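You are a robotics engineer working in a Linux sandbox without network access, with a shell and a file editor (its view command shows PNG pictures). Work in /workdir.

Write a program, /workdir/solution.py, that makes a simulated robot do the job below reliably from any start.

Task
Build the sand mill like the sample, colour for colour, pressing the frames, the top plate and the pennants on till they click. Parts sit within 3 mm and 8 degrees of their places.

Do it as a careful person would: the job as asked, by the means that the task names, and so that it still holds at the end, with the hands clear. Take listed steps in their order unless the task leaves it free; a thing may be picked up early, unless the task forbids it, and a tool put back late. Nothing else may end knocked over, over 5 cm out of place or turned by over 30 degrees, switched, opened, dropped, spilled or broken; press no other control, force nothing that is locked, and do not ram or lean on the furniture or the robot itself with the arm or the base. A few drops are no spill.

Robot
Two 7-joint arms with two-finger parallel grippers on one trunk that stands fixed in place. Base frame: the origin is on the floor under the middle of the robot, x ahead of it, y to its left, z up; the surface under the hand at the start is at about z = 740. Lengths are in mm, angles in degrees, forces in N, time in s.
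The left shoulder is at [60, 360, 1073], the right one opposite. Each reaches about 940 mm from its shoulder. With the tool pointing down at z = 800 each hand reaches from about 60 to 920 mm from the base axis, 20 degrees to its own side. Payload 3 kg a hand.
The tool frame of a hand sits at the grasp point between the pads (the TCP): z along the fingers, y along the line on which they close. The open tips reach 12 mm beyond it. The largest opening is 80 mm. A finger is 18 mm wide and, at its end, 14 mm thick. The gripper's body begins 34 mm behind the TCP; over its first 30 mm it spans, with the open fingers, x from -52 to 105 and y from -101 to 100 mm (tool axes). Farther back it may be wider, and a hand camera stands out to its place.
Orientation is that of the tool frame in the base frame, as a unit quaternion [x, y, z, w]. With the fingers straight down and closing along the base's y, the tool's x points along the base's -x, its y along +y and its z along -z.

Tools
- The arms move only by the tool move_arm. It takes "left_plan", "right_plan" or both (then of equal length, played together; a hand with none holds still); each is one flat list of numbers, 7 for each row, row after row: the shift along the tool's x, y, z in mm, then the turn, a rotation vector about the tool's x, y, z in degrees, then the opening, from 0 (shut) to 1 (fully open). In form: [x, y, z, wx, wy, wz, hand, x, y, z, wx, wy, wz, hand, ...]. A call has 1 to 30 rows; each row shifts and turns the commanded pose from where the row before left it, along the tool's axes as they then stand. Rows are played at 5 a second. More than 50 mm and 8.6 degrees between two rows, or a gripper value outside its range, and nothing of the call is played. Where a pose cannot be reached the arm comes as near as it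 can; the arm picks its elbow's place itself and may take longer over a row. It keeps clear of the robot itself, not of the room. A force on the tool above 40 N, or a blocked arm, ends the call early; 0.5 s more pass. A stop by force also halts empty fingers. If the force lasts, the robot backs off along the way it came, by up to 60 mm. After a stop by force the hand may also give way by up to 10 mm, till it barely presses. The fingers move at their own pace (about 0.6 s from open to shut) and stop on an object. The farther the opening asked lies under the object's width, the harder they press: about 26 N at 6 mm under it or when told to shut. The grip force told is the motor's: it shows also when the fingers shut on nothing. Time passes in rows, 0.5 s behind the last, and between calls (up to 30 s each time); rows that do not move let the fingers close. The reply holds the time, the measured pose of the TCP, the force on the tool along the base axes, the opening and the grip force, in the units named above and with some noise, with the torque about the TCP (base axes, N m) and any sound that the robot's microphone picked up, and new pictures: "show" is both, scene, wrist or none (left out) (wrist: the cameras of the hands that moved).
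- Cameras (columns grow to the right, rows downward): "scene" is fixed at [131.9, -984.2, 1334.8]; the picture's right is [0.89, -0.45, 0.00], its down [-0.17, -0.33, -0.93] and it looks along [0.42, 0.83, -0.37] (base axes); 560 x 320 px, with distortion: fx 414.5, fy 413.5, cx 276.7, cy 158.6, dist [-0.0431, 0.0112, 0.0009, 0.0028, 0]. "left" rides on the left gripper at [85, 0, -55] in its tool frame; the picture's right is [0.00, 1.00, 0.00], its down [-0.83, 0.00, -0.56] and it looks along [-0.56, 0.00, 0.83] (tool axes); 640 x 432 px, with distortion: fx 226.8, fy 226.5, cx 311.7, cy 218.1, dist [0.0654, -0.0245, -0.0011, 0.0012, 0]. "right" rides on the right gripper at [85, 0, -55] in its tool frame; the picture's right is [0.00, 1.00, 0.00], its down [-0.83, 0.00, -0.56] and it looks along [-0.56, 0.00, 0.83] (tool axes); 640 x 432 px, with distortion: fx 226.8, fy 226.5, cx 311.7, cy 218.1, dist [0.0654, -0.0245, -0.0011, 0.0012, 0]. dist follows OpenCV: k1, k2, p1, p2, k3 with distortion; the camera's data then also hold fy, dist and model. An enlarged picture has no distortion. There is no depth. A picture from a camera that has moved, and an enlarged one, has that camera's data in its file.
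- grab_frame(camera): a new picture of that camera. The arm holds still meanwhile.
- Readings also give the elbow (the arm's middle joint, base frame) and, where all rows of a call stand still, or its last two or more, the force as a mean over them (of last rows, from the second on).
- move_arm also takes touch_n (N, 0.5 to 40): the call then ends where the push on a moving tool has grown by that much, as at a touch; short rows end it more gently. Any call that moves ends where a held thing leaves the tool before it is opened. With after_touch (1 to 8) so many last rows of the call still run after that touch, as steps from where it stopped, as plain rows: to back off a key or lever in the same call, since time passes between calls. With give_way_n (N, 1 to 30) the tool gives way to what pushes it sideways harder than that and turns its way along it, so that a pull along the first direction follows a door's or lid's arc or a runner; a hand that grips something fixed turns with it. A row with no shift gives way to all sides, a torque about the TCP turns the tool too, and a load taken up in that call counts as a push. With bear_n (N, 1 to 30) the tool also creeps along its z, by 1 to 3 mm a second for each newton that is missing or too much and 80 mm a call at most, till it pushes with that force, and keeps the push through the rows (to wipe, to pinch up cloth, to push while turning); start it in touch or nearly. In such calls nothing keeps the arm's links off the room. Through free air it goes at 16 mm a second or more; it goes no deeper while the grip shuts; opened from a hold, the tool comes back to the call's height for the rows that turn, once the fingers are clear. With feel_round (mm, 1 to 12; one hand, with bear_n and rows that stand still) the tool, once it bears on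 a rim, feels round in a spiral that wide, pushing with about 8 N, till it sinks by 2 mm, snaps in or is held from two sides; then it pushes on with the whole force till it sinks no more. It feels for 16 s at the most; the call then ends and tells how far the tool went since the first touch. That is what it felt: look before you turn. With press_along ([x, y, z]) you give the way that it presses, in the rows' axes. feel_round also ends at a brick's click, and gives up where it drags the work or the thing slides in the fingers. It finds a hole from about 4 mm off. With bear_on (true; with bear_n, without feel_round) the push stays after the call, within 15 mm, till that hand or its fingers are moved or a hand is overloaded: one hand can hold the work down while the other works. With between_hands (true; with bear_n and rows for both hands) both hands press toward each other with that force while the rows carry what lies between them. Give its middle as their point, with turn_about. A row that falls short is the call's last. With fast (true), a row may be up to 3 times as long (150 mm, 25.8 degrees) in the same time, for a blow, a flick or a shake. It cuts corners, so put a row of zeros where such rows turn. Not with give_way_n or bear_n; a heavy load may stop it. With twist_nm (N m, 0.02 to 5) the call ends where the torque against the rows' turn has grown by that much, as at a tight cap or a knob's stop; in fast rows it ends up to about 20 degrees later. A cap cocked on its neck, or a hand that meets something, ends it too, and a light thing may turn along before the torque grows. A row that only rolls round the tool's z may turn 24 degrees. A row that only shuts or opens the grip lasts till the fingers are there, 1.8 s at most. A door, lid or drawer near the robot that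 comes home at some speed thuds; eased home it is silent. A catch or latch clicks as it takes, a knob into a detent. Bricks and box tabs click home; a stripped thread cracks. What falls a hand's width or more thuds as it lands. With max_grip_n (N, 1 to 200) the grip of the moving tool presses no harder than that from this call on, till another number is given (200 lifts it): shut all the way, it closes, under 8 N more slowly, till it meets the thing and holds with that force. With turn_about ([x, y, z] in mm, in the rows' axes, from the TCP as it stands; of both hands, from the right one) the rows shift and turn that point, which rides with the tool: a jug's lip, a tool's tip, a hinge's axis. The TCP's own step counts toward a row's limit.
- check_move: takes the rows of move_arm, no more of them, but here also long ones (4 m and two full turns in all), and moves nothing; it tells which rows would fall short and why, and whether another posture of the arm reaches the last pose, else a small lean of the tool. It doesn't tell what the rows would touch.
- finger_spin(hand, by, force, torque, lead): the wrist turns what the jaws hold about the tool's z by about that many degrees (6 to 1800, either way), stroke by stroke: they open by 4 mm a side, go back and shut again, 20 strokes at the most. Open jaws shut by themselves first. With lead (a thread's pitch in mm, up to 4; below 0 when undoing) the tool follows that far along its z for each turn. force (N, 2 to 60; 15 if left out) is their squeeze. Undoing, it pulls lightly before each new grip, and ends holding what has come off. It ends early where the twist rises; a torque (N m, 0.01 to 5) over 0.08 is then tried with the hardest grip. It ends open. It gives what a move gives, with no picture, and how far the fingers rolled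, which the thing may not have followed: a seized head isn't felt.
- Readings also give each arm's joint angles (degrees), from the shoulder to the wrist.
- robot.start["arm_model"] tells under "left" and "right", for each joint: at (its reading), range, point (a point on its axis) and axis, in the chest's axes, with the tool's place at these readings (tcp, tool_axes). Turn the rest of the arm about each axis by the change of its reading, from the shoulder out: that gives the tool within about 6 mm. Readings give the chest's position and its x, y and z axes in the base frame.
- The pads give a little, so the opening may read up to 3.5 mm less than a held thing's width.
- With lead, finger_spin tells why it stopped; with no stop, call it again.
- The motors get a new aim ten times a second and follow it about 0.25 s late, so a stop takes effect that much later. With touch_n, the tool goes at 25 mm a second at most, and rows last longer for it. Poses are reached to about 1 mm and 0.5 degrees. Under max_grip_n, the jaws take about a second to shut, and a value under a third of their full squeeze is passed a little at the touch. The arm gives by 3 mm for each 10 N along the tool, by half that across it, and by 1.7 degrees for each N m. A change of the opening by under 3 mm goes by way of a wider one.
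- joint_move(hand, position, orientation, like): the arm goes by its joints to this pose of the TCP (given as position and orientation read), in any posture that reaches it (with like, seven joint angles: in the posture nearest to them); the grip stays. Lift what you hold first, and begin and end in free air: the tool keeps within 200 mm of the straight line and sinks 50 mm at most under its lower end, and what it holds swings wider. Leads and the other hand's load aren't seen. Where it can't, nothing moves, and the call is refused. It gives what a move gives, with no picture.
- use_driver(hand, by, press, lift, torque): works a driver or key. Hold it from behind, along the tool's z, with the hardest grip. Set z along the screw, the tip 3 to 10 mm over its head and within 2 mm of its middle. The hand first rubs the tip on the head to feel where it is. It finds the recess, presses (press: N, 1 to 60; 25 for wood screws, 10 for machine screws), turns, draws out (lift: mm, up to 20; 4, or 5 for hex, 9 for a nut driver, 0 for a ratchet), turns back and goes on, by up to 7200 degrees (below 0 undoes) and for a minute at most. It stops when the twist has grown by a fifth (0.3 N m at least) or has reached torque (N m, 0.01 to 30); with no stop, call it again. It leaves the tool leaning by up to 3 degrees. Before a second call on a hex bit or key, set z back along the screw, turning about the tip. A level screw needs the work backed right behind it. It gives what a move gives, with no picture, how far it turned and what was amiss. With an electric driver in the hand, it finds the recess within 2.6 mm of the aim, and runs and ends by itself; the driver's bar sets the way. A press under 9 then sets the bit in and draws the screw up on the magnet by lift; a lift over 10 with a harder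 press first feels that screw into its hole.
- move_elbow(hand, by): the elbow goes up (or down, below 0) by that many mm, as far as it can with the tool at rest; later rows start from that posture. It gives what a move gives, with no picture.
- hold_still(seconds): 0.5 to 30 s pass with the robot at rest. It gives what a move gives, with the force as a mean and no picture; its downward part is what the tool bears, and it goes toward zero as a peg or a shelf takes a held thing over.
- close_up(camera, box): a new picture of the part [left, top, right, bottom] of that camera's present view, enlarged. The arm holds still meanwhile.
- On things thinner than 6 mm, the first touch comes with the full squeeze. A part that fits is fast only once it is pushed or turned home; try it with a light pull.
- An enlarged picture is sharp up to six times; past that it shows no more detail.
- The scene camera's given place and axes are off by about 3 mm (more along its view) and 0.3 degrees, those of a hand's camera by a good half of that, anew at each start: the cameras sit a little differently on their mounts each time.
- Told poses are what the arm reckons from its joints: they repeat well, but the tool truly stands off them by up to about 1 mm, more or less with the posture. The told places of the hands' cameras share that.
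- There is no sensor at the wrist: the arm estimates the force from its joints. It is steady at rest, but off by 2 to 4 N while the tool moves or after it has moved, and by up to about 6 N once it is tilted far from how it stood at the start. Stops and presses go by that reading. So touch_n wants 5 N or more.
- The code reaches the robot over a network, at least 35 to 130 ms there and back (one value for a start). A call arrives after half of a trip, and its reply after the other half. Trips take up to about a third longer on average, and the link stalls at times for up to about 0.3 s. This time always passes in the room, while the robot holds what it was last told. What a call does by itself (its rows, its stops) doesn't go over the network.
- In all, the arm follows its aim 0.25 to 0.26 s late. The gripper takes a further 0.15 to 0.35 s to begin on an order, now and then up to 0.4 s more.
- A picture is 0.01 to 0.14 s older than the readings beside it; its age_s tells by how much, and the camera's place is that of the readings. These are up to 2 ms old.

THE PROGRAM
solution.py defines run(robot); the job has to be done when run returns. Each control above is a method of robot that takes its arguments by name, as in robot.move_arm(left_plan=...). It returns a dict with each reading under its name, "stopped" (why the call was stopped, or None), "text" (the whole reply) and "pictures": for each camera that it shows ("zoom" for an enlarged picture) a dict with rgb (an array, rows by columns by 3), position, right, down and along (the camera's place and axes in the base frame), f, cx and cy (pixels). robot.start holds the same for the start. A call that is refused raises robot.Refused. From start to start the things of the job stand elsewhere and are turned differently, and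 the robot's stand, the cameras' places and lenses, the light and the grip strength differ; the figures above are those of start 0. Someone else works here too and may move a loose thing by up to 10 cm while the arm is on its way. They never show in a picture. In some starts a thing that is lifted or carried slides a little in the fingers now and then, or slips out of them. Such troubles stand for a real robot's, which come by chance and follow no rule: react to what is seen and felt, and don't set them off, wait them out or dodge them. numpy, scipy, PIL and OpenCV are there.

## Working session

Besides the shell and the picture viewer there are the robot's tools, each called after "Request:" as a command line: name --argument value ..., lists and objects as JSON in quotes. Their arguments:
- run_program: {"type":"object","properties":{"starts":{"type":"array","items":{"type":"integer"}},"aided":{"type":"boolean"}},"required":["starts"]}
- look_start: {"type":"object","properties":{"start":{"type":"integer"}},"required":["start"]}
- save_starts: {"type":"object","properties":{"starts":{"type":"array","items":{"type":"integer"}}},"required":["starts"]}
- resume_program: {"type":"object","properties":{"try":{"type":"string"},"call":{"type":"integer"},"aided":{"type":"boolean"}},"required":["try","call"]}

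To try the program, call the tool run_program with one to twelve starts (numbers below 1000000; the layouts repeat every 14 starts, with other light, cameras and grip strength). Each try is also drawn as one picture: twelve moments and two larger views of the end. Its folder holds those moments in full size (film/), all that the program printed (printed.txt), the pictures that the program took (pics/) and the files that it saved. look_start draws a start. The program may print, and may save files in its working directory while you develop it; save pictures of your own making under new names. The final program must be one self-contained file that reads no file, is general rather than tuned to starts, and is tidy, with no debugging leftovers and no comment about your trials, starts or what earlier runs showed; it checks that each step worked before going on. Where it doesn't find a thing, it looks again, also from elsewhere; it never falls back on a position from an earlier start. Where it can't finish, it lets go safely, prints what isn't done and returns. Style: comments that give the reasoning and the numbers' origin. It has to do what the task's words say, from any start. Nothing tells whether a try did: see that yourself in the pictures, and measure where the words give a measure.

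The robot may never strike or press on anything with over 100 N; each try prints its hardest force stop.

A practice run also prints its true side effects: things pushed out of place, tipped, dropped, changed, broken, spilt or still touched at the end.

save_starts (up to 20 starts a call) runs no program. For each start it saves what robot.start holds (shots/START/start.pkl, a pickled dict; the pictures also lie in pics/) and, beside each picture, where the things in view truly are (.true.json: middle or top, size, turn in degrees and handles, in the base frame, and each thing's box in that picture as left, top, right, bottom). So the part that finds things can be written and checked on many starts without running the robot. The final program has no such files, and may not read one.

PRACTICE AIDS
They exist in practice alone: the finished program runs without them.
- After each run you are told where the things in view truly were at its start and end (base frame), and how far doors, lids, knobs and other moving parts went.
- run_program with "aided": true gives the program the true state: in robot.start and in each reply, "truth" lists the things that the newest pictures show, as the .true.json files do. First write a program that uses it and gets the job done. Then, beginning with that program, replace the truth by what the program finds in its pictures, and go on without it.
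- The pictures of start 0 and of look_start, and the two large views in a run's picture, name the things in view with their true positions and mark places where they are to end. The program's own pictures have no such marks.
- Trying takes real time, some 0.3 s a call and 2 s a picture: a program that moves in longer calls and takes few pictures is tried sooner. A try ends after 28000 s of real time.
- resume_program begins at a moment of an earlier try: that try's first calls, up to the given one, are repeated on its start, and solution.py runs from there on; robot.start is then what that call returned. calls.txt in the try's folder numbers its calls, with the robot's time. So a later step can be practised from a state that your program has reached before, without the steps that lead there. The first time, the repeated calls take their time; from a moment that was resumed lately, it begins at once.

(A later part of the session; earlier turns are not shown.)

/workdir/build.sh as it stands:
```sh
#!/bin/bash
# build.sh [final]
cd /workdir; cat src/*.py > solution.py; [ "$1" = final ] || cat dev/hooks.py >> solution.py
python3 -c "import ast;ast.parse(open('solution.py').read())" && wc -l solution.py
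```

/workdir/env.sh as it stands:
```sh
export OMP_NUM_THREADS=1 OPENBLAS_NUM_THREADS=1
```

View /tmp/show.png

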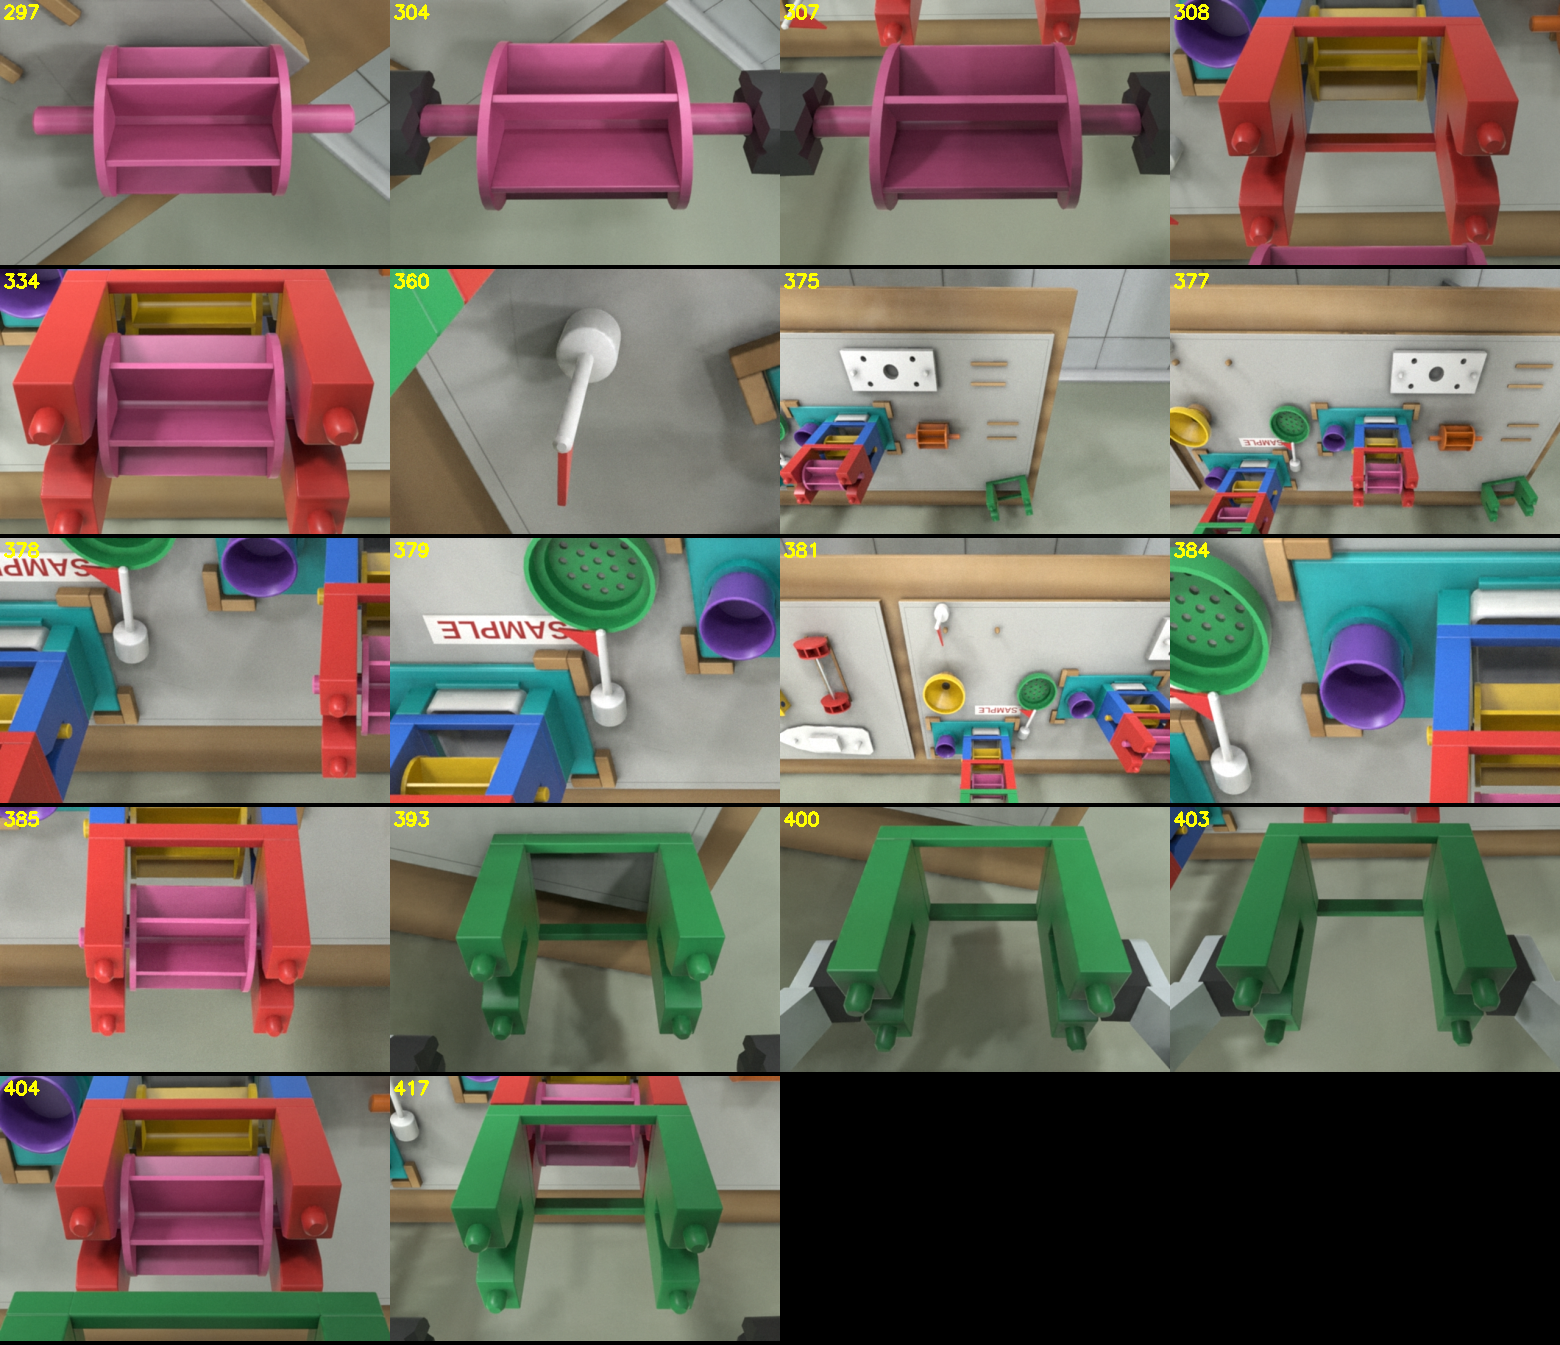

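```bash
cd /workdir && ./build.sh && cat src/f_plan.py
```

```text
2529 solution.py


# ----------------------------------------------------------------------------------------------
# Room for the hand, grasps and ways
# ----------------------------------------------------------------------------------------------

# What a held part must keep out of: the palm, the box behind it and the camera; then a finger, with
# y counted from its pad.
PALM_BOXES = [((-20, 20), (-101, 101), (-100, -34)), ((-52, -20), (-16, 16), (-83, -43)),
              ((20, 110), (-19, 19), (-100, -47))]
FINGER_BOXES = [((-9, 9), (0, 14), (-4, 12)), ((-9, 9), (3, 20), (-13, -4)),
                ((-10, 10), (8, 26), (-24, -13)), ((-10.5, 10.5), (0, 26), (-34, -24))]
FINGER_LANE = ((-9, 9), (2, 14), (-34, 12))          # what a fingertip sweeps on its way in
FINGER_POINTS = surface_points(triangles_of([block(*box) for box in FINGER_BOXES]), 4)
BODY_CORE = np.array([(0, y, z) for y in (-60, 0, 60) for z in (-45, -90)] + [(0, 0, -160)])   # in it at any slide
PAD_MIDDLE, TIP = 3.5, 12                            # beyond the TCP
MARGINS = ((2, 0.5), (4, 2), (8, 5), (14, 12))       # sideways and upward, from tight to travelling
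SLIDES = (0, 10, -10, 19, -19, 27, -27, 34, -34)
EAVES_X = SAMPLE_AT[0] + TOWER_X - 54                # the sample's top plate juts out 19 mm, to here
TIGHT_PLAY, ROOMY_PLAY = 3.5, 7                      # between each open finger and the part


def cheapest(costs, count):
    return [k for k in np.argsort(costs)[:count] if np.isfinite(costs[k])]


def disc(radius):
    return cv2.getStructuringElement(cv2.MORPH_ELLIPSE, (2 * radius + 1,) * 2)


def finger_points(*gaps):
    one = np.vstack([FINGER_POINTS + (0, min(gap, WIDEST) / 2, 0) for gap in gaps])
    return np.vstack([one, one * (1, -1, 1)])


def touched(points, gap, margin, finger_boxes=FINGER_BOXES):
    """Whether the hand comes within the margin of any of these points in its tool frame."""
    outside = np.c_[points[:, 0], np.abs(points[:, 1]) - gap / 2, points[:, 2]]
    return any(((p > low - margin) & (p < high + margin)).all(axis=1).any()
               for p, boxes in ((points, PALM_BOXES), (outside, finger_boxes))
               for low, high in np.transpose(boxes, (0, 2, 1)))


def tilt_cost(ups):
    """The cost of leaning the hand; `ups` holds the upward direction in the tool's axes."""
    tilt = np.degrees(np.arccos(np.clip(-ups[..., 2], -1, 1)))
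    roll = np.degrees(np.arcsin(np.clip(np.abs(ups[..., 1]), 0, 1)))
    return np.where((tilt < 72) & (roll < 36), (tilt / 25) ** 2 + (roll / 20) ** 2, np.inf)


def room_for(kind, held):
    """A held part's points in the tool frame, then where they get to if it slides and swings."""
    points = apply(held, kind.shape.points[::len(kind.shape.points) // 150])
    return np.array([points] + [apply(about(PAD_MIDDLE * Z, turn(Y, a)), points) + 10 * Z
                                for a in (-50, -25, 0, 25, 50)])


def under_eaves(points, ceiling):
    """Which points are by the sample's left side, where its top plate juts out, and over any loose part."""
    x, y, z = np.moveaxis(points, -1, 0)
    return (np.abs(x - EAVES_X) < 13) & (np.abs(y - SAMPLE_AT[1]) < 34) & (z > 65) & (z < ceiling)


def two_levels(needed):
    """Splits a way so that, with each piece at its greatest needed height, it runs lowest."""
    needed = maximum_filter1d(needed, 5)
    before, after = np.maximum.accumulate(needed), np.maximum.accumulate(needed[::-1])[::-1]
    share = np.linspace(0, 1, len(needed))
    k = np.argmin(share * before + (1 - share) * after)
    return k, before[k], after[k]


class Relief:
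    """Height maps of the table and all on it.  A hand above them is also free to go straight up."""

    LOW, HIGH = np.array([-420, -280]), np.array([440, 200])

    def __init__(self, things, snug=()):
        """The things in `snug` get 2 mm less margin: the fingers have to work close by them."""
        grid = np.stack(np.meshgrid(*map(np.arange, self.LOW, self.HIGH), indexing='ij'), axis=-1)
        floor = np.where((grid > TABLE[0]).all(axis=-1), floor_z(grid), -400).astype(np.float32)
        tops, snug_tops = np.full((2, *floor.shape), -400, np.float32)
        tops[(grid[..., 0] > NEXT_BOARD_X + 60) & (floor == 0)] = 45      # the other toy's parts
        tops[grid[..., 1] >= WALL_Y] = 5000
        for heights, group in ((tops, things), (snug_tops, snug)):
            for shape, T in group:
                points = apply(T, shape.points)
                np.maximum.at(heights, self.cell(points), points[:, 2])
        self.tops = np.maximum(tops, snug_tops)
        self.maps = [np.max([cv2.dilate(floor, disc(aside)) + 0.3 * up, cv2.dilate(tops, disc(aside)) + up,
                             cv2.erode(cv2.dilate(snug_tops, disc(aside + 1)), disc(3)) + up], axis=0)
                     for aside, up in MARGINS]
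        # The wrist's links are 44 to 55 mm in radius.  Their map has cells of 4 mm.
        self.wrist_map = cv2.dilate(self.maps[3][2::4, 2::4], disc(10)) + 50

    def cell(self, points):
        return tuple(np.clip(points[..., k] + (0.5 - self.LOW[k]), 0, self.HIGH[k] - self.LOW[k] - 1)
                     .astype(np.intp) for k in (0, 1))

    def depth(self, tools, points, level, ceiling=None):
        """For each pose, how far these points of the tool dip into the map of that margin.

        With a ceiling, the room under the sample's eaves counts as free up to that height.
        """
        depths = [np.zeros(0)]
        for k in range(0, len(tools), 200):
            some = tools[k:k + 200].astype(np.float32)
            placed = points.astype(np.float32) @ some[:, :3, :3].transpose(0, 2, 1) + some[:, None, :3, 3]
            dips = self.maps[level][self.cell(placed)] - placed[..., 2]
            if ceiling:
                dips[under_eaves(placed, ceiling)] = -1
            depths.append(dips.max(axis=1))
        return np.concatenate(depths)

    def wrist_depth(self, links):
        return (self.wrist_map[tuple(k // 4 for k in self.cell(links))] - links[..., 2]).max(axis=1)

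    def play(self, tool, width):
        """How far each finger may open beyond a part of that width."""
        roomy = self.depth(tool[None], finger_points(width + 2 * ROOMY_PLAY + 4), 0)[0] < 0
        return ROOMY_PLAY if roomy else TIGHT_PLAY

    def costs(self, arm, tools, width, slide=0, ceiling=None):
        """How unwelcome each pose is for taking or leaving a part; infinite where it will not do."""
        cost = tilt_cost(tools[:, 2])
        left = np.flatnonzero(np.isfinite(cost))
        strain, links = arm.posture(tools[left])
        cost[left] += np.where(self.wrist_depth(links[:, :-2]) < 0, strain + 20 * (self.wrist_depth(links) > 0), np.inf)
        fingers = finger_points(*np.linspace(width + 1, width + 2 * (TIGHT_PLAY + slide), 2 + slide // 12))
        for points, level, penalty in ((arm.body[::12], 0, np.inf), (fingers, 0, np.inf), (arm.body, 0, np.inf),
                                       (fingers, 1, 2), (arm.body, 1, 25), (arm.body, 2, 3)):
            left = np.flatnonzero(np.isfinite(cost))
            cost[left[self.depth(tools[left], points, level, ceiling) > 0]] += penalty
        return cost

    def above(self, tool, load):
        """The pose straight over this one in which the load hangs well clear of what is under it."""
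        return raised(tool, np.clip(self.depth(tool[None], np.vstack(load), 3)[0], 40, 80))

    def in_the_open(self, arm, tool, points):
        """The pose, stepped out sideways if it is under the sample's eaves; None if there is no room for that."""
        placed = apply(tool, points)
        x = placed[under_eaves(placed, PLATE_Z) & (self.maps[0][self.cell(placed)] > PLATE_Z), 0]
        if not len(x):
            return tool
        tool = shift(EAVES_X - 6 - x.max(), 0, 0) @ tool
        free = self.depth(tool[None], points, 0)[0] < 0 and self.wrist_depth(arm.posture(tool[None])[1])[0] < 0
        return tool if free else None

    def route(self, arm, A, B, gap, load=()):
        """Poses that lead from A up, across and down to B, as low as is safe; None if none do."""
        hand, goal = [arm.body, finger_points(gap, arm.gap)[::2]], B
        A, B = (self.in_the_open(arm, T, np.vstack([*hand, *load[:1]])) for T in (A, B))
        if A is None or B is None:
            return None
        at_start, at_end = pose(B[:3, :3], A[:3, 3]), pose(A[:3, :3], B[:3, 3])
        lowest = min(A[2, 3], B[2, 3])
        # Where the wall or a tower leaves no room to turn on the way, turn at the front of the board.
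        hubs = [[pose(T[:3, :3], (x, y, lowest)) for T in (A, B)]
                for x in ((A[0, 3] + B[0, 3]) / 2, -170, 110) for y in (-20, -90)]
        options = []
        for vias in [[], [at_start], [at_end]] + hubs:
            if options and len(vias) == 2:
                break
            stops = [A, *vias, B]
            keys = [A] + [T for P, Q in zip(stops, stops[1:]) for T in arm.way(P, Q)]
            legs = [[A]] + [between(P, Q, 12, 6) for P, Q in zip(keys, keys[1:])]
            dense, corners = np.array(sum(legs, [])), np.cumsum([len(leg) for leg in legs]) - 1
            depth = self.depth(dense, np.vstack([*hand, *load]), 3)
            # At its ends and by the wall, a way has to do with the working margin.
            cramped = (depth > 1000) | ~np.isin(np.arange(len(dense)), np.arange(3, len(dense) - 3))
            depth[cramped] = self.depth(dense[cramped], np.vstack([*hand, *load[:1]]), 0) + 14
            needed = dense[:, 2, 3] + np.maximum(depth, self.wrist_depth(arm.posture(dense)[1]))
            needed = np.maximum(needed, arm.lowest_at(dense[:, :3, 3]))
            needed[[0, -1]] = A[2, 3], B[2, 3]
            split, before, after = two_levels(np.maximum(needed, lowest))
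            levels = ([(k, before) for k in (*corners[corners < split], split)]
                      + [(k, after) for k in (split, *corners[corners > split])])
            keys = np.array([raised(dense[k], z - dense[k, 2, 3]) for k, z in levels] + [B])
            if needed.max() < 1000 and np.isfinite(arm.posture(keys[1:-1])[0]).all():
                options.append((norm(np.diff(keys[:, :3, 3], axis=0)).sum() + 2 * before + after
                                + 80 * len(vias), [A, *keys, goal]))
        return min(options, key=first)[1] if options else None


def symmetries(kind):
    spins = [pose()] if kind.axis is None else [turn(kind.axis, a) for a in range(0, 360, 15)]
    return np.array([L @ S for L in kind.likes for S in spins])


def squared(kind, T):
    """A round part's pose with its spin chosen so that its y axis is level."""
    if kind.axis is None:
        return T
    axis = T[:3, :3] @ kind.axis
    y = unit(np.cross(Z, axis)) if abs(axis[2]) < 0.999 else unit(np.cross(axis, X))
    columns = (axis, y, np.cross(axis, y)) if kind is WHEEL else (np.cross(y, axis), y, axis)
    return pose(np.transpose(columns), T[:3, 3])


class Grasps:
    """Poses of the tool in a part's axes, each with the width it closes on and a dislike."""

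    def __init__(self, entries):
        self.tools, self.widths, self.dislikes = map(np.array, zip(*entries))

    def only(self, indices):
        return Grasps(zip(self.tools[indices], self.widths[indices], self.dislikes[indices]))

    def tilt_costs(self, kind, poses):
        """A quick lower bound on each grasp's cost with the part in any of these poses over the board."""
        ups = np.array([squared(kind, T)[2] for T in poses]).round(2)
        ups = np.unique((np.unique(ups, axis=0)[:, None, None] @ symmetries(kind)).reshape(-1, 4), axis=0)
        ups = np.einsum('pi,gij->pgj', ups, self.tools)
        clear = (ups[..., :3] @ np.hstack(BODY[:3]).reshape(-1, 3).T).min(axis=-1) + ups[..., 3] > TABLE_Z
        tips = (ups[..., 3] + TIP * ups[..., 2] - 9 * np.abs(ups[..., 0])
                - (self.widths / 2 + TIGHT_PLAY + 14) * np.abs(ups[..., 1]))
        return np.where(tips > -0.3, tilt_cost(ups) + 20 * ~clear, np.inf).min(axis=0)

    def at(self, relief, arm, tools):
        """The costs of these tool poses, whose last index is that of the grasp."""
        cost = np.empty(tools.shape[:-2])
        for width in np.unique(self.widths):
            some = tools[..., self.widths == width, :, :]
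            cost[..., self.widths == width] = relief.costs(arm, some.reshape(-1, 4, 4), width).reshape(some.shape[:-2])
        return cost

    def costs(self, relief, arm, kind, poses):
        """Tool poses and their costs, indexed by part pose, symmetry and grasp."""
        tools = (np.array([squared(kind, T) for T in poses])[:, None] @ symmetries(kind))[:, :, None] @ self.tools
        return tools, self.at(relief, arm, tools)

    def picks(self, relief, arm, kind, T):
        """Tool poses that take a part from this pose, their costs and slides, by symmetry and grasp.

        Where the long palm has no room over the part, the hand stands to one side by the slide, at
        worst also a little askew, and the closing fingers push the part to their middle.
        """
        centred, cost = (a[0] for a in self.costs(relief, arm, kind, [T]))
        tools, slides = centred.copy(), np.zeros(cost.shape)
        points = apply(T, kind.shape.points[::len(kind.shape.points) // 200])
        floor, sunk = points[:, 2].min(), max(0, relief.depth(pose()[None], points, 0)[0])
        hopeful = (np.abs(centred[..., 2, 1]) < 0.15) & np.isfinite(tilt_cost(centred[..., 2, :]))
        hopeful[hopeful] = relief.depth(centred[hopeful], BODY_CORE, 0, PLATE_Z) < 0
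        for roll, yaw, pitch in itertools.product((0, 10, 20), (0, 7, -7), (0, 5)):
            if (cost + self.dislikes).min() < (30 if roll or yaw or pitch else 10):
                break
            for slide, width in itertools.product(SLIDES, np.unique(self.widths)):
                i, k = np.nonzero(hopeful & (self.widths == width) & (width + 2 * (abs(slide) + TIGHT_PLAY) <= WIDEST))
                aside = (about(T[:3, 3], turn(Z, yaw)) @ centred[i, k] @ turn(Y, pitch)
                         @ turn(X, roll * np.sign(slide)) @ shift(0, slide, 0))
                other = (relief.costs(arm, aside, width, abs(slide), PLATE_Z - 50)
                         + 6 + (abs(slide) + abs(yaw) + roll) / 5)
                for n in np.flatnonzero(other < cost[i, k]):
                    at = i[n], k[n]
                    x, y, z = apply(inv(centred[at]), points).T
                    in_lane = (np.abs(x) < 12) & (z < 14) & (y * np.sign(slide) > width / 2 + 3)
                    blocked = relief.depth(shift(*slide * aside[n, :2, 1], 0)[None], points, 0)[0] > sunk + 1
                    # A push that is higher up than half the part's footing may tip it.
                    steep = (aside[n, 2, 3] - floor - 10) / (np.ptp(y[points[:, 2] < floor + 3]) / 2 + 1)
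                    other[n] += 2.5 * np.clip(steep - 1, 0, 2) * abs(slide)
                    if (other[n] < cost[at] and not in_lane.any() and not blocked
                            and relief.in_the_open(arm, raised(aside[n], 35), arm.body) is not None):
                        tools[at], cost[at], slides[at] = aside[n], other[n], slide
        return tools, cost, slides

    def skewed_picks(self, relief, arm, kind, T):
        """Like picks, for a part that has fallen into a corner: the hand stands as the room allows, far
        from square to the part, and the closing fingers turn the part to suit."""
        centred = (squared(kind, T) @ symmetries(kind))[:, None] @ self.tools
        tools, cost, slides = centred.copy(), np.full(centred.shape[:2], np.inf), np.zeros(centred.shape[:2])
        points = kind.shape.points[::len(kind.shape.points) // 300]
        for roll, yaw in sorted(itertools.product(range(-45, 46, 15), repeat=2), key=norm)[1:]:
            if np.sum(cost < 40) > 20:
                break
            skewed = centred @ about(PAD_MIDDLE * Z, turn(X, roll) @ turn(Z, yaw))
            rough = self.at(relief, arm, skewed) + self.dislikes
            for at in (np.unravel_index(k, rough.shape) for k in cheapest(rough.ravel(), 12)):
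                tool, width, near = skewed[at], self.widths[at[1]], apply(inv(skewed[at]) @ T, points)
                slide = next((s for s in range(0, int((WIDEST - width) / 2), 2) if not touched(
                    near, min(WIDEST, width + 2 * (s + TIGHT_PLAY)), 1.5, [*FINGER_BOXES, FINGER_LANE])), None)
                if slide is not None:
                    turned = apply(tool @ inv(self.tools[at[1]]), points)
                    jammed = np.mean(relief.maps[0][relief.cell(turned)] > turned[:, 2] + 4)
                    other = relief.costs(arm, tool[None], width, slide)[0] + np.hypot(roll, yaw) / 3 + 200 * jammed
                    if other < cost[at]:
                        tools[at], cost[at], slides[at] = tool, other, slide
        return tools, cost, slides


def from_above(position, closing):
    return pose(np.c_[np.cross(closing, -Z), closing, -Z], position)


def presses_of(kind):
    """All ways to bear on the kind with the fingertips; a leaning hand does it near their lower edges."""
    return Grasps((from_above(middle, flip * closing) @ turn(Y, pitch) @ shift(7 * np.sign(pitch), 0, -TIP),
                   gap, abs(pitch) / 5)
                  for middle, closing, gap in kind.presses for flip in SIDES for pitch in range(-20, 21, 10))


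@functools.lru_cache(maxsize=None)
def grasps_of(kind):
    """All ways to come at the kind's pinches in which nothing but the pads touches the part."""
    entries = []
    # A low part can only be had with the ends or the corners of the pads.
    holds = [((0, 0, 0), 0)] + [((x, 0, -3.5), 3 + abs(x) / 4) for x in (0, -4.5, 4.5)
                                if kind not in (FRAME, WHEEL)]
    for (middle, closing, width, dislike), flip in itertools.product(kind.pinches, SIDES):
        if flip < 0 and kind.axis is Z and not middle[1]:
            continue
        for pitch, (offset, worse) in itertools.product(range(-180, 180, 10),
                                                        holds[:1] if dislike == MAKESHIFT else holds):
            G = from_above(middle, flip * closing) @ turn(Y, pitch) @ shift(offset - PAD_MIDDLE * Z)
            if not touched(apply(inv(G), kind.shape.points), width + 5, 0 if dislike == MAKESHIFT else 1.5,
                           [*FINGER_BOXES, FINGER_LANE]):
                # A flag's turn shows best from its tip, and poorly from its side or from behind the mast.
                flag_unclear = kind is PENNANT and abs(heading((G @ CAMERA)[:3, 3])) > 65
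                entries.append((G, width, dislike + worse + 1.5 * flag_unclear))
    return Grasps(entries)
```

Request:
run_program --starts '[311]' --aided true

```text
start 311: the program ran to its end; ended at 704 s after 590 calls; force stops 0; side effects: none; picture: runs/049_start311/film.png
truly, at the start (base frame, mm): white catch pan middle [585.0, -133.0, 759.0], turned -122.0 degrees; purple pail middle [571.0, 66.0, 754.0], turned -19.0 degrees; yellow mill wheel middle [717.0, 208.0, 770.0], turned -90.0 degrees; pink mill wheel middle [617.0, 243.0, 770.0], turned -45.0 degrees; orange mill wheel middle [717.0, 108.0, 770.0], turned -90.0 degrees; yellow hopper middle [690.0, -252.0, 773.0], turned -90.0 degrees; green sieve middle [701.0, -126.0, 760.0], turned 0.0 degrees; blue frame middle [834.0, 115.0, 781.0], turned -145.0 degrees; red frame middle [861.0, -10.0, 777.0], turned 82.0 degrees; green frame middle [837.0, 226.0, 781.0], turned -75.0 degrees; white top plate middle [630.0, 65.0, 761.0], turned -90.0 degrees; red pennant middle [796.0, -106.0, 782.0], turned 62.0 degrees; red pennant middle [607.0, -249.0, 782.0], turned 9.0 degrees; sample mill middle [793.0, -211.0, 878.0], turned -90.0 degrees; teal mill foot middle [715.0, -21.0, 767.0], turned -90.0 degrees; mill work board middle [718.0, -20.0, 751.0], turned -90.0 degrees
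truly, at the end (base frame, mm): white catch pan middle [716.0, 1.0, 765.0], turned -91.0 degrees; purple pail middle [715.0, -64.0, 771.0], turned 41.0 degrees; yellow mill wheel middle [715.0, 0.0, 805.0], turned -90.0 degrees; pink mill wheel middle [716.0, 0.0, 857.0], turned -90.0 degrees; orange mill wheel middle [715.0, 0.0, 909.0], turned -90.0 degrees; yellow hopper middle [716.0, 0.0, 952.0], turned -91.0 degrees; green sieve middle [716.0, 0.0, 974.0], turned 106.0 degrees; blue frame middle [715.0, 0.0, 805.0], turned 90.0 degrees; red frame middle [715.0, 0.0, 857.0], turned 90.0 degrees; green frame middle [715.0, 0.0, 909.0], turned -90.0 degrees; white top plate middle [715.0, 0.0, 941.0], turned -90.0 degrees; red pennant middle [715.0, -50.0, 973.0], turned -88.0 degrees; red pennant middle [716.0, 38.0, 973.0], turned -89.0 degrees
```

```bash
cd /workdir; grep "MOVE\|!!\|pennant" runs/049_start311/log.txt | cut -c1-190; echo; grep -H "MOVE.*pennant" runs/0[34]*/log.txt | grep -v " s0 " | cut -c6-200 | sed 's/log.txt://' | tail -30
```

```text
[15s c20 p15]   identify [ 98. 119.  15.] 35 -> red pennant 0.78 [92.1 76.3  0. ] y149.4 t0.0 err[ 1.2 -0.8  0.2] 1.2s
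[15s c21 p16]   identify [86. 80. 30.] 12 -> red pennant 0.77 [91.9 77.2  0.1] y151.5 t0.0 err[ 0.8 -0.1  0.2] 1.2s
[15s c27 p22]   identify [-125. -172.   15.] 35 -> red pennant 0.04 [-105.7 -175.5  -11.9] y175.1 t0.0 err[-197.6 -255.5  -11.7] 4.0s
[15s c27 p22]   identify [ -56. -172.   15.] 35 -> red pennant 0.10 [-104.5 -174.8   26.6] y152.4 t109.0 err[-163.3 -253.1  -19.5] 3.7s
[15s c27 p22]   identify [ 83. 106.  15.] 35 -> red pennant 0.77 [92.1 76.3  0. ] y150.5 t0.0 err[ 1.1 -1.   0.2] 1.3s
[15s c28 p23]   identify [86. 80. 30.] 12 -> red pennant 0.84 [91.9 77.3  0.1] y151.4 t0.0 err[ 0.8 -0.1  0.2] 1.4s
[44s c31 p25]   identify [232. -94.  15.] 35 -> red pennant 0.72 [ 228.8 -116.8    0.1] y99.1 t0.0 err[ 0.1 -1.3  0.3] 1.3s
[44s c32 p26]   identify [ 228. -110.   30.] 12 -> red pennant 0.91 [ 228.5 -116.7    0.1] y99.1 t0.0 err[-0.1 -1.2  0.2] 1.5s
[54s c39 p31] MOVE white pan seat right cost 2.3 w50 s0 [ 110. -134.   18.] yaw145 pitch2 roll-19 -> [-21.   0.  23.] yaw180 pitch-0 roll0
[64s c42 p32] !! white pan: it has moved
[72s c48 p34]   measure red pennant [ 229.1 -116.3    0.1] y99.1 t0.0 moved[ 0.6  0.4 -0. ] s0.90 err[ 0.5 -0.8  0.2]
[84s c57 p36] MOVE white pan seat left cost 2.2 w50 s0 [ 112. -134.   16.] yaw-32 pitch-11 roll16 -> [-21.   0.  23.] yaw-0 pitch-0 roll0
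[120s c92 p41] MOVE purple pail seat left cost 0.8 w32 s0 [ -87. -144.   14.] yaw-60 pitch10 roll-0 -> [42. -0. 31.] yaw0 pitch10 roll-0
[150s c120 p46] MOVE blue frame seat left cost 5.6 w48 s0 [-118.   95.   46.] yaw125 pitch10 roll-0 -> [-51.  -0.  72.] yaw-0 pitch10 roll0
[202s c161 p51] MOVE yellow wheel seat left cost 0.4 w76 s0 [-228.    2.   22.] yaw90 pitch-0 roll-0 -> [-22.  -1.  58.] yaw90 pitch0 roll0
[252s c202 p56] MOVE red pennant ASIDE right cost 28.2 w4 s0 [87. 69. 35.] yaw61 pitch30 roll-0 -> [ 32. -84.  35.] yaw-174 pitch30 roll0
[258s c205 p57]   measure red pennant [90.3 76.3  0.2] y151.5 t0.0 moved[-1.6 -1.   0.1] s0.70 err[-0.8 -1.1  0.3]
[283s c221 p60]   measure red pennant [ 23.1 -85.3  -0. ] y-80.5 t0.0 moved[ 0.1 -0.  -0.8] s0.69 err[1.6 0.2 0.1]
[283s c222 p60] MOVE red frame seat right cost 19.8 w70 s0 [-12. 135.  46.] yaw-96 pitch-41 roll3 -> [-21. -18. 122.] yaw-90 pitch-60 roll0
[332s c264 p65] MOVE pink wheel seat right cost 1.2 w76 s0 [-262.  -99.   21.] yaw135 pitch20 roll-0 -> [-20.   0. 109.] yaw89 pitch5 roll0
[380s c307 p70] MOVE green frame seat left cost 1.5 w70 s0 [-245.  121.   47.] yaw105 pitch10 roll-0 -> [-21.  -1. 175.] yaw89 pitch10 roll0
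[422s c347 p75] MOVE orange wheel ASIDE left cost 7.6 w36 s0 [-148.    2.   21.] yaw-0 pitch0 roll0 -> [-252.   78.   22.] yaw30 pitch-0 roll0
[446s c364 p79] MOVE orange wheel seat left cost 0.6 w76 s0 [-234.   87.   22.] yaw120 pitch-0 roll0 -> [-21.  -0. 161.] yaw90 pitch-0 roll-0
[486s c404 p84] MOVE white top plate seat left cost 5.4 w48 s0 [-111.  -85.   13.] yaw-0 pitch0 roll-0 -> [-46.  -0. 194.] yaw-0 pitch-0 roll-0
[535s c444 p89] MOVE yellow hopper seat right cost 0.8 w54 s0 [231. -26.  38.] yaw135 pitch0 roll-0 -> [-22.  -0. 219.] yaw135 pitch0 roll-0
[568s c476 p94] MOVE green sieve seat right cost 4.8 w54 s0 [106. -15.  20.] yaw30 pitch0 roll0 -> [-21.  -0. 235.] yaw135 pitch-0 roll-0
[604s c507 p99] MOVE red pennant seat right cost 0.9 w4 s0 [ 23. -86.  30.] yaw99 pitch10 roll0 -> [ 24.  -0. 221.] yaw179 pitch10 roll-0
[608s c509 p100]   measure red pennant [ 21.7 -85.9   0.1] y-80.5 t0.0 moved[-1.3 -0.6  0.2] s0.86 err[ 0.2 -0.4  0.3]
[634s c531 p104]   check red pennant [-0.2  0.6  0.1] [-0.1  0.2 -3. ] s0.92
[645s c544 p104] MOVE red pennant seat right cost 1.1 w4 s0 [ 229. -116.   31.] yaw-96 pitch0 roll0 -> [-65.   1. 221.] yaw165 pitch-0 roll-0
[651s c547 p105]   measure red pennant [ 228.4 -115.7    0. ] y99.1 t0.0 moved[-0.8  0.6 -0. ] s0.84 err[-0.3 -0.2  0.2]
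[678s c569 p109]   check red pennant [-1.1  1.2  0.1] [-0.  -0.  -1.5] s0.92
[704s c590 p112] !! The sand mill is built.

030_start31/[182s c126 p44] MOVE red pennant ASIDE right cost 30.4 w4 s-10 [80. 77. 31.] yaw-119 pitch-30 roll-0 -> [ 13. -94.  31.] yaw150 pitch-30 roll0
033_start59/[231s c143 p50] MOVE red pennant ASIDE right cost 31.8 w4 s-10 [79. 76. 31.] yaw-119 pitch-30 roll-0 -> [ 13. -94.  31.] yaw150 pitch-30 roll0
```

```bash
cd /workdir && grep -n -A16 "^PENNANT\|^FLAT_ROLLS" src/b_parts.py | head -60; cat runs/048_start311/pics/360_zoom.json
```

```text
114:FLAT_ROLLS = (84, -84)
115:PENNANT = Kind(
116-    'pennant', Shape([lathe([(8, 0), (8, 15)], sides=20), lathe([(2, 15), (2, 60.3)], sides=12), FLAG_SOLID]),
117-    [((0, 0, 27), way, 4, 0) for way in all_round(15)] + [((0, 0, 9), way, 16, 0) for way in all_round(30)]
118-    + [((4, 0, z), Y, 4, 7) for z in (40, 52)]
119-    + [(apply(turn(Z, a), (-up, 0, z)), turn(Z, a)[:3, 1], 4, up)
120-       for a in FLAT_ROLLS for up in (1, 2) for z in (27, 31)],
121-    entry=8, inside=4.3, sides=(96,), presses=[(60.3 * Z + 7 * way, way, 0) for way in all_round(45)])
122:PENNANT.paint[(PENNANT.shape.points[:, 0] > 2.1) & (PENNANT.shape.points[:, 2] > 40)] = 1   # the flag
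123-FLAG = Shape([FLAG_SOLID], spacing=1.0)
124-BESIDE_MAST = Shape([lathe([(3.2, 15), (3.2, 61)], sides=12)])       # where the mast's edges could pass for the flag's
125-
126-PLATE_Z = FOOT_TOP + 3 * FRAME_HEIGHT
127-
128-# The work frame has its origin under the middle of the foot, x towards the pail's ring and y
129-# towards the wall.  The work board and its fixtures are laid out round the foot like this.
130-BOARD = np.array([(-280, -125), (280, 130)])
131-TABLE = np.array([(-301, -168), (480, 181)])
132-NEXT_BOARD_X = 300
133-TABLE_Z, WALL_Y = -12, 186
134-BOARD_GREY = np.array([1.04, 1.0, 0.91])             # its red, green and blue under a plain camera
135-SAMPLE_AT = (194.5, 78, 0)
136-TABLE_TOP = Shape([block(*TABLE.T, (TABLE_Z - 1, TABLE_Z))], spacing=50)
137-BOARDS = Shape([block(x, BOARD[:, 1], (TABLE_Z, 0)) for x in (BOARD[:, 0], (NEXT_BOARD_X, TABLE[1, 0]))],
138-               spacing=50)
{"position": [748.7, -173.6, 934.0], "right": [-0.9357, 0.353, -0.0015], "down": [0.3213, 0.8537, 0.4097], "along": [0.1459, 0.3829, -0.9122], "f": 1122.6, "cx": 458.1, "cy": 158.8, "age_s": 0.123}
```

```bash
cd /workdir && cat dev/pen.py; cat dev/runlib.py; cat dev/plan2.sh; sed -n 1,80p dev/mc2.py
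```

```text
"""a pennant lying flat somewhere; how does the planner go on?"""
exec(open('/workdir/dev/sim.py').read())
import time
np.set_printoptions(precision=0, suppress=True)
seed,N=int(sys.argv[1]),int(sys.argv[2]); rng=np.random.default_rng(seed)
which = [int(a) for a in sys.argv[3:]] or [11, 12]
runs = {}
for r in sorted(glob.glob('/workdir/runs/042*') + glob.glob('/workdir/runs/040*') + glob.glob('/workdir/runs/033*')): runs[int(r.split('start')[1]) % 14] = os.path.basename(r)
L = {k: layout(r) for k, r in runs.items()}
def relief_of(b, p):
    relief=Relief(b.things(p)); relief.fill=cv2.morphologyEx(relief.tops,cv2.MORPH_CLOSE,disc(2)); return relief
for it in range(N):
    w=rng.choice(sorted(L)); d=dict(L[w]); k=rng.choice(which); parts=mill_parts()
    d['poses']=[p.design if i<=k else T for i,(p,T) in enumerate(zip(parts, d['poses']))]; d['done']=[i<=k for i in range(14)]; d['load']=None
    b=builder(d); p=b.parts[k]; b.use=lambda a: setattr(b,'arm',a)
    for a in b.arms:
        B = a.work@a.rest; a.reading[a.side+'_position']=B[:3,3]; a.reading[a.side+'_orientation'] = Rotation.from_matrix(B[:3,:3]).as_quat(); a.aim=a.tool
    relief=relief_of(b, p)
    while True:
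        R = turn(X, rng.choice([-96, 96])) if p.kind is PENNANT else pose(Rotation.random(random_state=rng.integers(1e9)).as_matrix())
        T = shift(rng.uniform(-250, 250), rng.uniform(-110, 0), 40) @ turn(Z, rng.uniform(0, 360)) @ R @ shift(-p.kind.shape.centre)
        if relief.maps[2][relief.cell(apply(T, p.kind.shape.points))].max() < 3: break
    p.pose=drop(p.kind,T,relief,rng,500); t=time.time()
    print(it, 'L', w, k, p, flush=True)
    for step in range(7):
        s = f'   at {apply(p.pose,p.kind.shape.centre)} z{p.pose[:3,2]*10} y{p.pose[2,1]*10:.0f}:'
        try: q, m = b.next_move(p)
        except Trouble: print(s, 'NONE'); m = None; break
        G = inv(m.held)
        print(s, q if q is not p else '', 'SEAT' if m.seats else 'aside', m.arm.side[0], f'c{m.cost:.0f} w{m.width} s{m.slide:.0f} g{apply(G, PAD_MIDDLE*Z)}', fmtt(m.pick), '->', fmtt(m.put), 'tilt %.0f' % angle((m.put @ m.held)[:3, 2], Z), flush=True)
        if m.seats: break
        q.pose = drop(q.kind, m.put @ m.held, relief_of(b, q), rng, 600); q.shifted_from.append(m.pick @ m.held)
    print('  =>', 'ok' if m and m.seats else 'FAIL', step + 1, '%.0fs' % (time.time() - t), flush=True)
exec(open('/workdir/dev/lib.py').read())
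def load(run, n):
    run = run if os.path.isdir(run) else sorted(glob.glob(f'/workdir/runs/{run}*'))[0]
    d = pickle.load(open(f'{run}/v{n:03d}.pkl', 'rb'))
    f = sorted(glob.glob(f'{run}/pics/*_zoom.png'), key=lambda s: int(os.path.basename(s).split('_')[0]))[n - 1]
    pic = dict(d['pic'], rgb=cv2.imread(f)[..., ::-1])
    v = View(pic, d['camera'], d['gains'], list(zip([FINGER, FINGER, PALM], d['hand'])))
    parts = mill_parts()
    for p, T, dn in zip(parts, d['poses'], d['done']): p.pose, p.done = T, dn
    d['parts'] = parts; d['tool'] = d['hand'][2] if d['hand'] else None
    d['loadpart'] = None if d['load'] is None else parts[1 + d['load']]
    smp = [(p.kind.shape, shift(SAMPLE_AT) @ p.design) for p in parts]
    d['things'] = lambda *but: FIXTURES + smp + [p.thing for p in parts if p.pose is not None and p not in but]
    return v, d
def overlay(run, n, nxt=True, plain=False):
    v, d = load(run, n)
    e = d
    if nxt:
        try: e = load(run, n + 1)[1]
        except Exception: pass
    th = [(p.kind.shape, p.colours, p.pose, e['things'](p)) for p in e['parts'] if p.pose is not None and (d['load'] is None or p is not e['parts'][1 + d['load']])]
    if d['load'] is not None:
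        th.append((d['loadpart'].kind.shape, d['loadpart'].colours, d['tool'] @ e['held']))
    im = draw(v, [] if plain else th)
    cv2.putText(im, f'{n}', (5, 20), 0, .7, (0, 255, 255), 2)
    return im
def tile(ims, path, cols=3, w=620):
    h = max(int(i.shape[0] * w / i.shape[1]) for i in ims); h = min(h, w)
    out = np.zeros((h * ((len(ims) + cols - 1) // cols), w * min(cols, len(ims)), 3), np.uint8)
    for k, i in enumerate(ims):
        s = min(w / i.shape[1], h / i.shape[0]); i = cv2.resize(i, None, fx=s, fy=s, interpolation=cv2.INTER_AREA)
        out[k // cols * h:k // cols * h + i.shape[0], k % cols * w:k % cols * w + i.shape[1]] = i
    cv2.imwrite(path, out)
class FakeRobot:
    Refused = Exception
    def __init__(self): self.start = pickle.load(open(sorted(glob.glob('/workdir/shots/*/start.pkl'))[0], 'rb'))
    def check_move(self, **k): return dict(text='')
def builder(d):
    b = Builder(FakeRobot())
    for p, T, dn in zip((b.foot, *b.parts), d['poses'], d['done']): p.pose, p.done = T, dn
    for a in b.arms: a.work = d['work']
    b.load = None if d['load'] is None else b.parts[d['load']]; b.held = d['held']
    return b
def fmtt(T): return f'{T[:3, 3].round()} yaw{heading(-T[:3, 0]):.0f} pitch{np.degrees(np.arcsin(-T[2, 0])):.0f} roll{np.degrees(np.arcsin(T[2, 1])):.0f}'
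def fmt(T): return 'None' if T is None else f'{T[:3, 3]} y{heading(T[:3, 0]):.1f} t{angle(T[:3, 2], Z):.1f}'
#!/bin/bash
# plan2.sh script "args A" "args B"
cd /workdir; . ./env.sh
timeout 570 python3 $1 $2 > /tmp/a.txt 2>&1 &
timeout 570 python3 $1 $3 > /tmp/b.txt 2>&1; wait
cat /tmp/a.txt /tmp/b.txt | sed -E 's/ +/ /g; s/\. / /g; s/\.\]/]/g; s/\[ /[/g; s/ roll-?0//g; s/ pitch-?0//g'
exec(open('/workdir/dev/sim.py').read())
import time
np.set_printoptions(precision=0, suppress=True)
seed,N=int(sys.argv[1]),int(sys.argv[2]); rng=np.random.default_rng(seed)
runs = {}
for r in sorted(glob.glob('/workdir/runs/039*') + glob.glob('/workdir/runs/040*') + glob.glob('/workdir/runs/033*')): runs[int(r.split('start')[1]) % 14] = os.path.basename(r)
L = {k: layout(r) for k, r in runs.items()}
res=[]
for it in range(N):
    w=rng.choice(sorted(L)); d=dict(L[w]); k=rng.integers(13); parts=mill_parts()
    d['poses']=[p.design if i<=k else T for i,(p,T) in enumerate(zip(parts, d['poses']))]; d['done']=[i<=k for i in range(14)]; d['load']=None
    b=builder(d); p=b.parts[k]; b.use=lambda a: setattr(b,'arm',a)
    if p.pose is None: continue
    for a in b.arms: a.reading[a.side+'_position']=(a.work@a.rest)[:3,3]; a.aim=a.tool
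    relief=Relief(b.things(p)); relief.fill=cv2.morphologyEx(relief.tops,cv2.MORPH_CLOSE,disc(2))
    for _ in range(200):
        T = shift(apply(turn(Z, rng.uniform(0, 360)), (rng.uniform(50, 100), 0, 0))) @ p.pose
        c = apply(T, p.kind.shape.centre)
        if not (-155<c[1]<165 and -285<c[0]<300): continue
        if relief.fill[relief.cell(apply(T, p.kind.shape.points))].max() > 0.5: continue
        T=drop(p.kind,T,relief,rng,500); break
    else: continue
    p.pose=T; t=time.time()
    c=b.pick_cost(p,relief); m = None
    if c>25:
        try: q, m=b.next_move(p)
        except Trouble: pass
        print(it,'L',w,p,'centre',apply(T,p.kind.shape.centre),'z',(T[:3,2]*10),'x',T[:3,0]*10,'pick %.0f'%c,f'{q} seats {m.seats} c{m.cost:.0f} w{m.width} s{m.slide}' if m else 'NONE','%.0fs'%(time.time()-t),flush=True)
        d['poses'][k + 1] = T
        res.append((m is not None,k,d))
print(len(res), sum(not r[0] for r in res), N); pickle.dump(res,open(f'/tmp/mcm{seed}.pkl','wb'))
```

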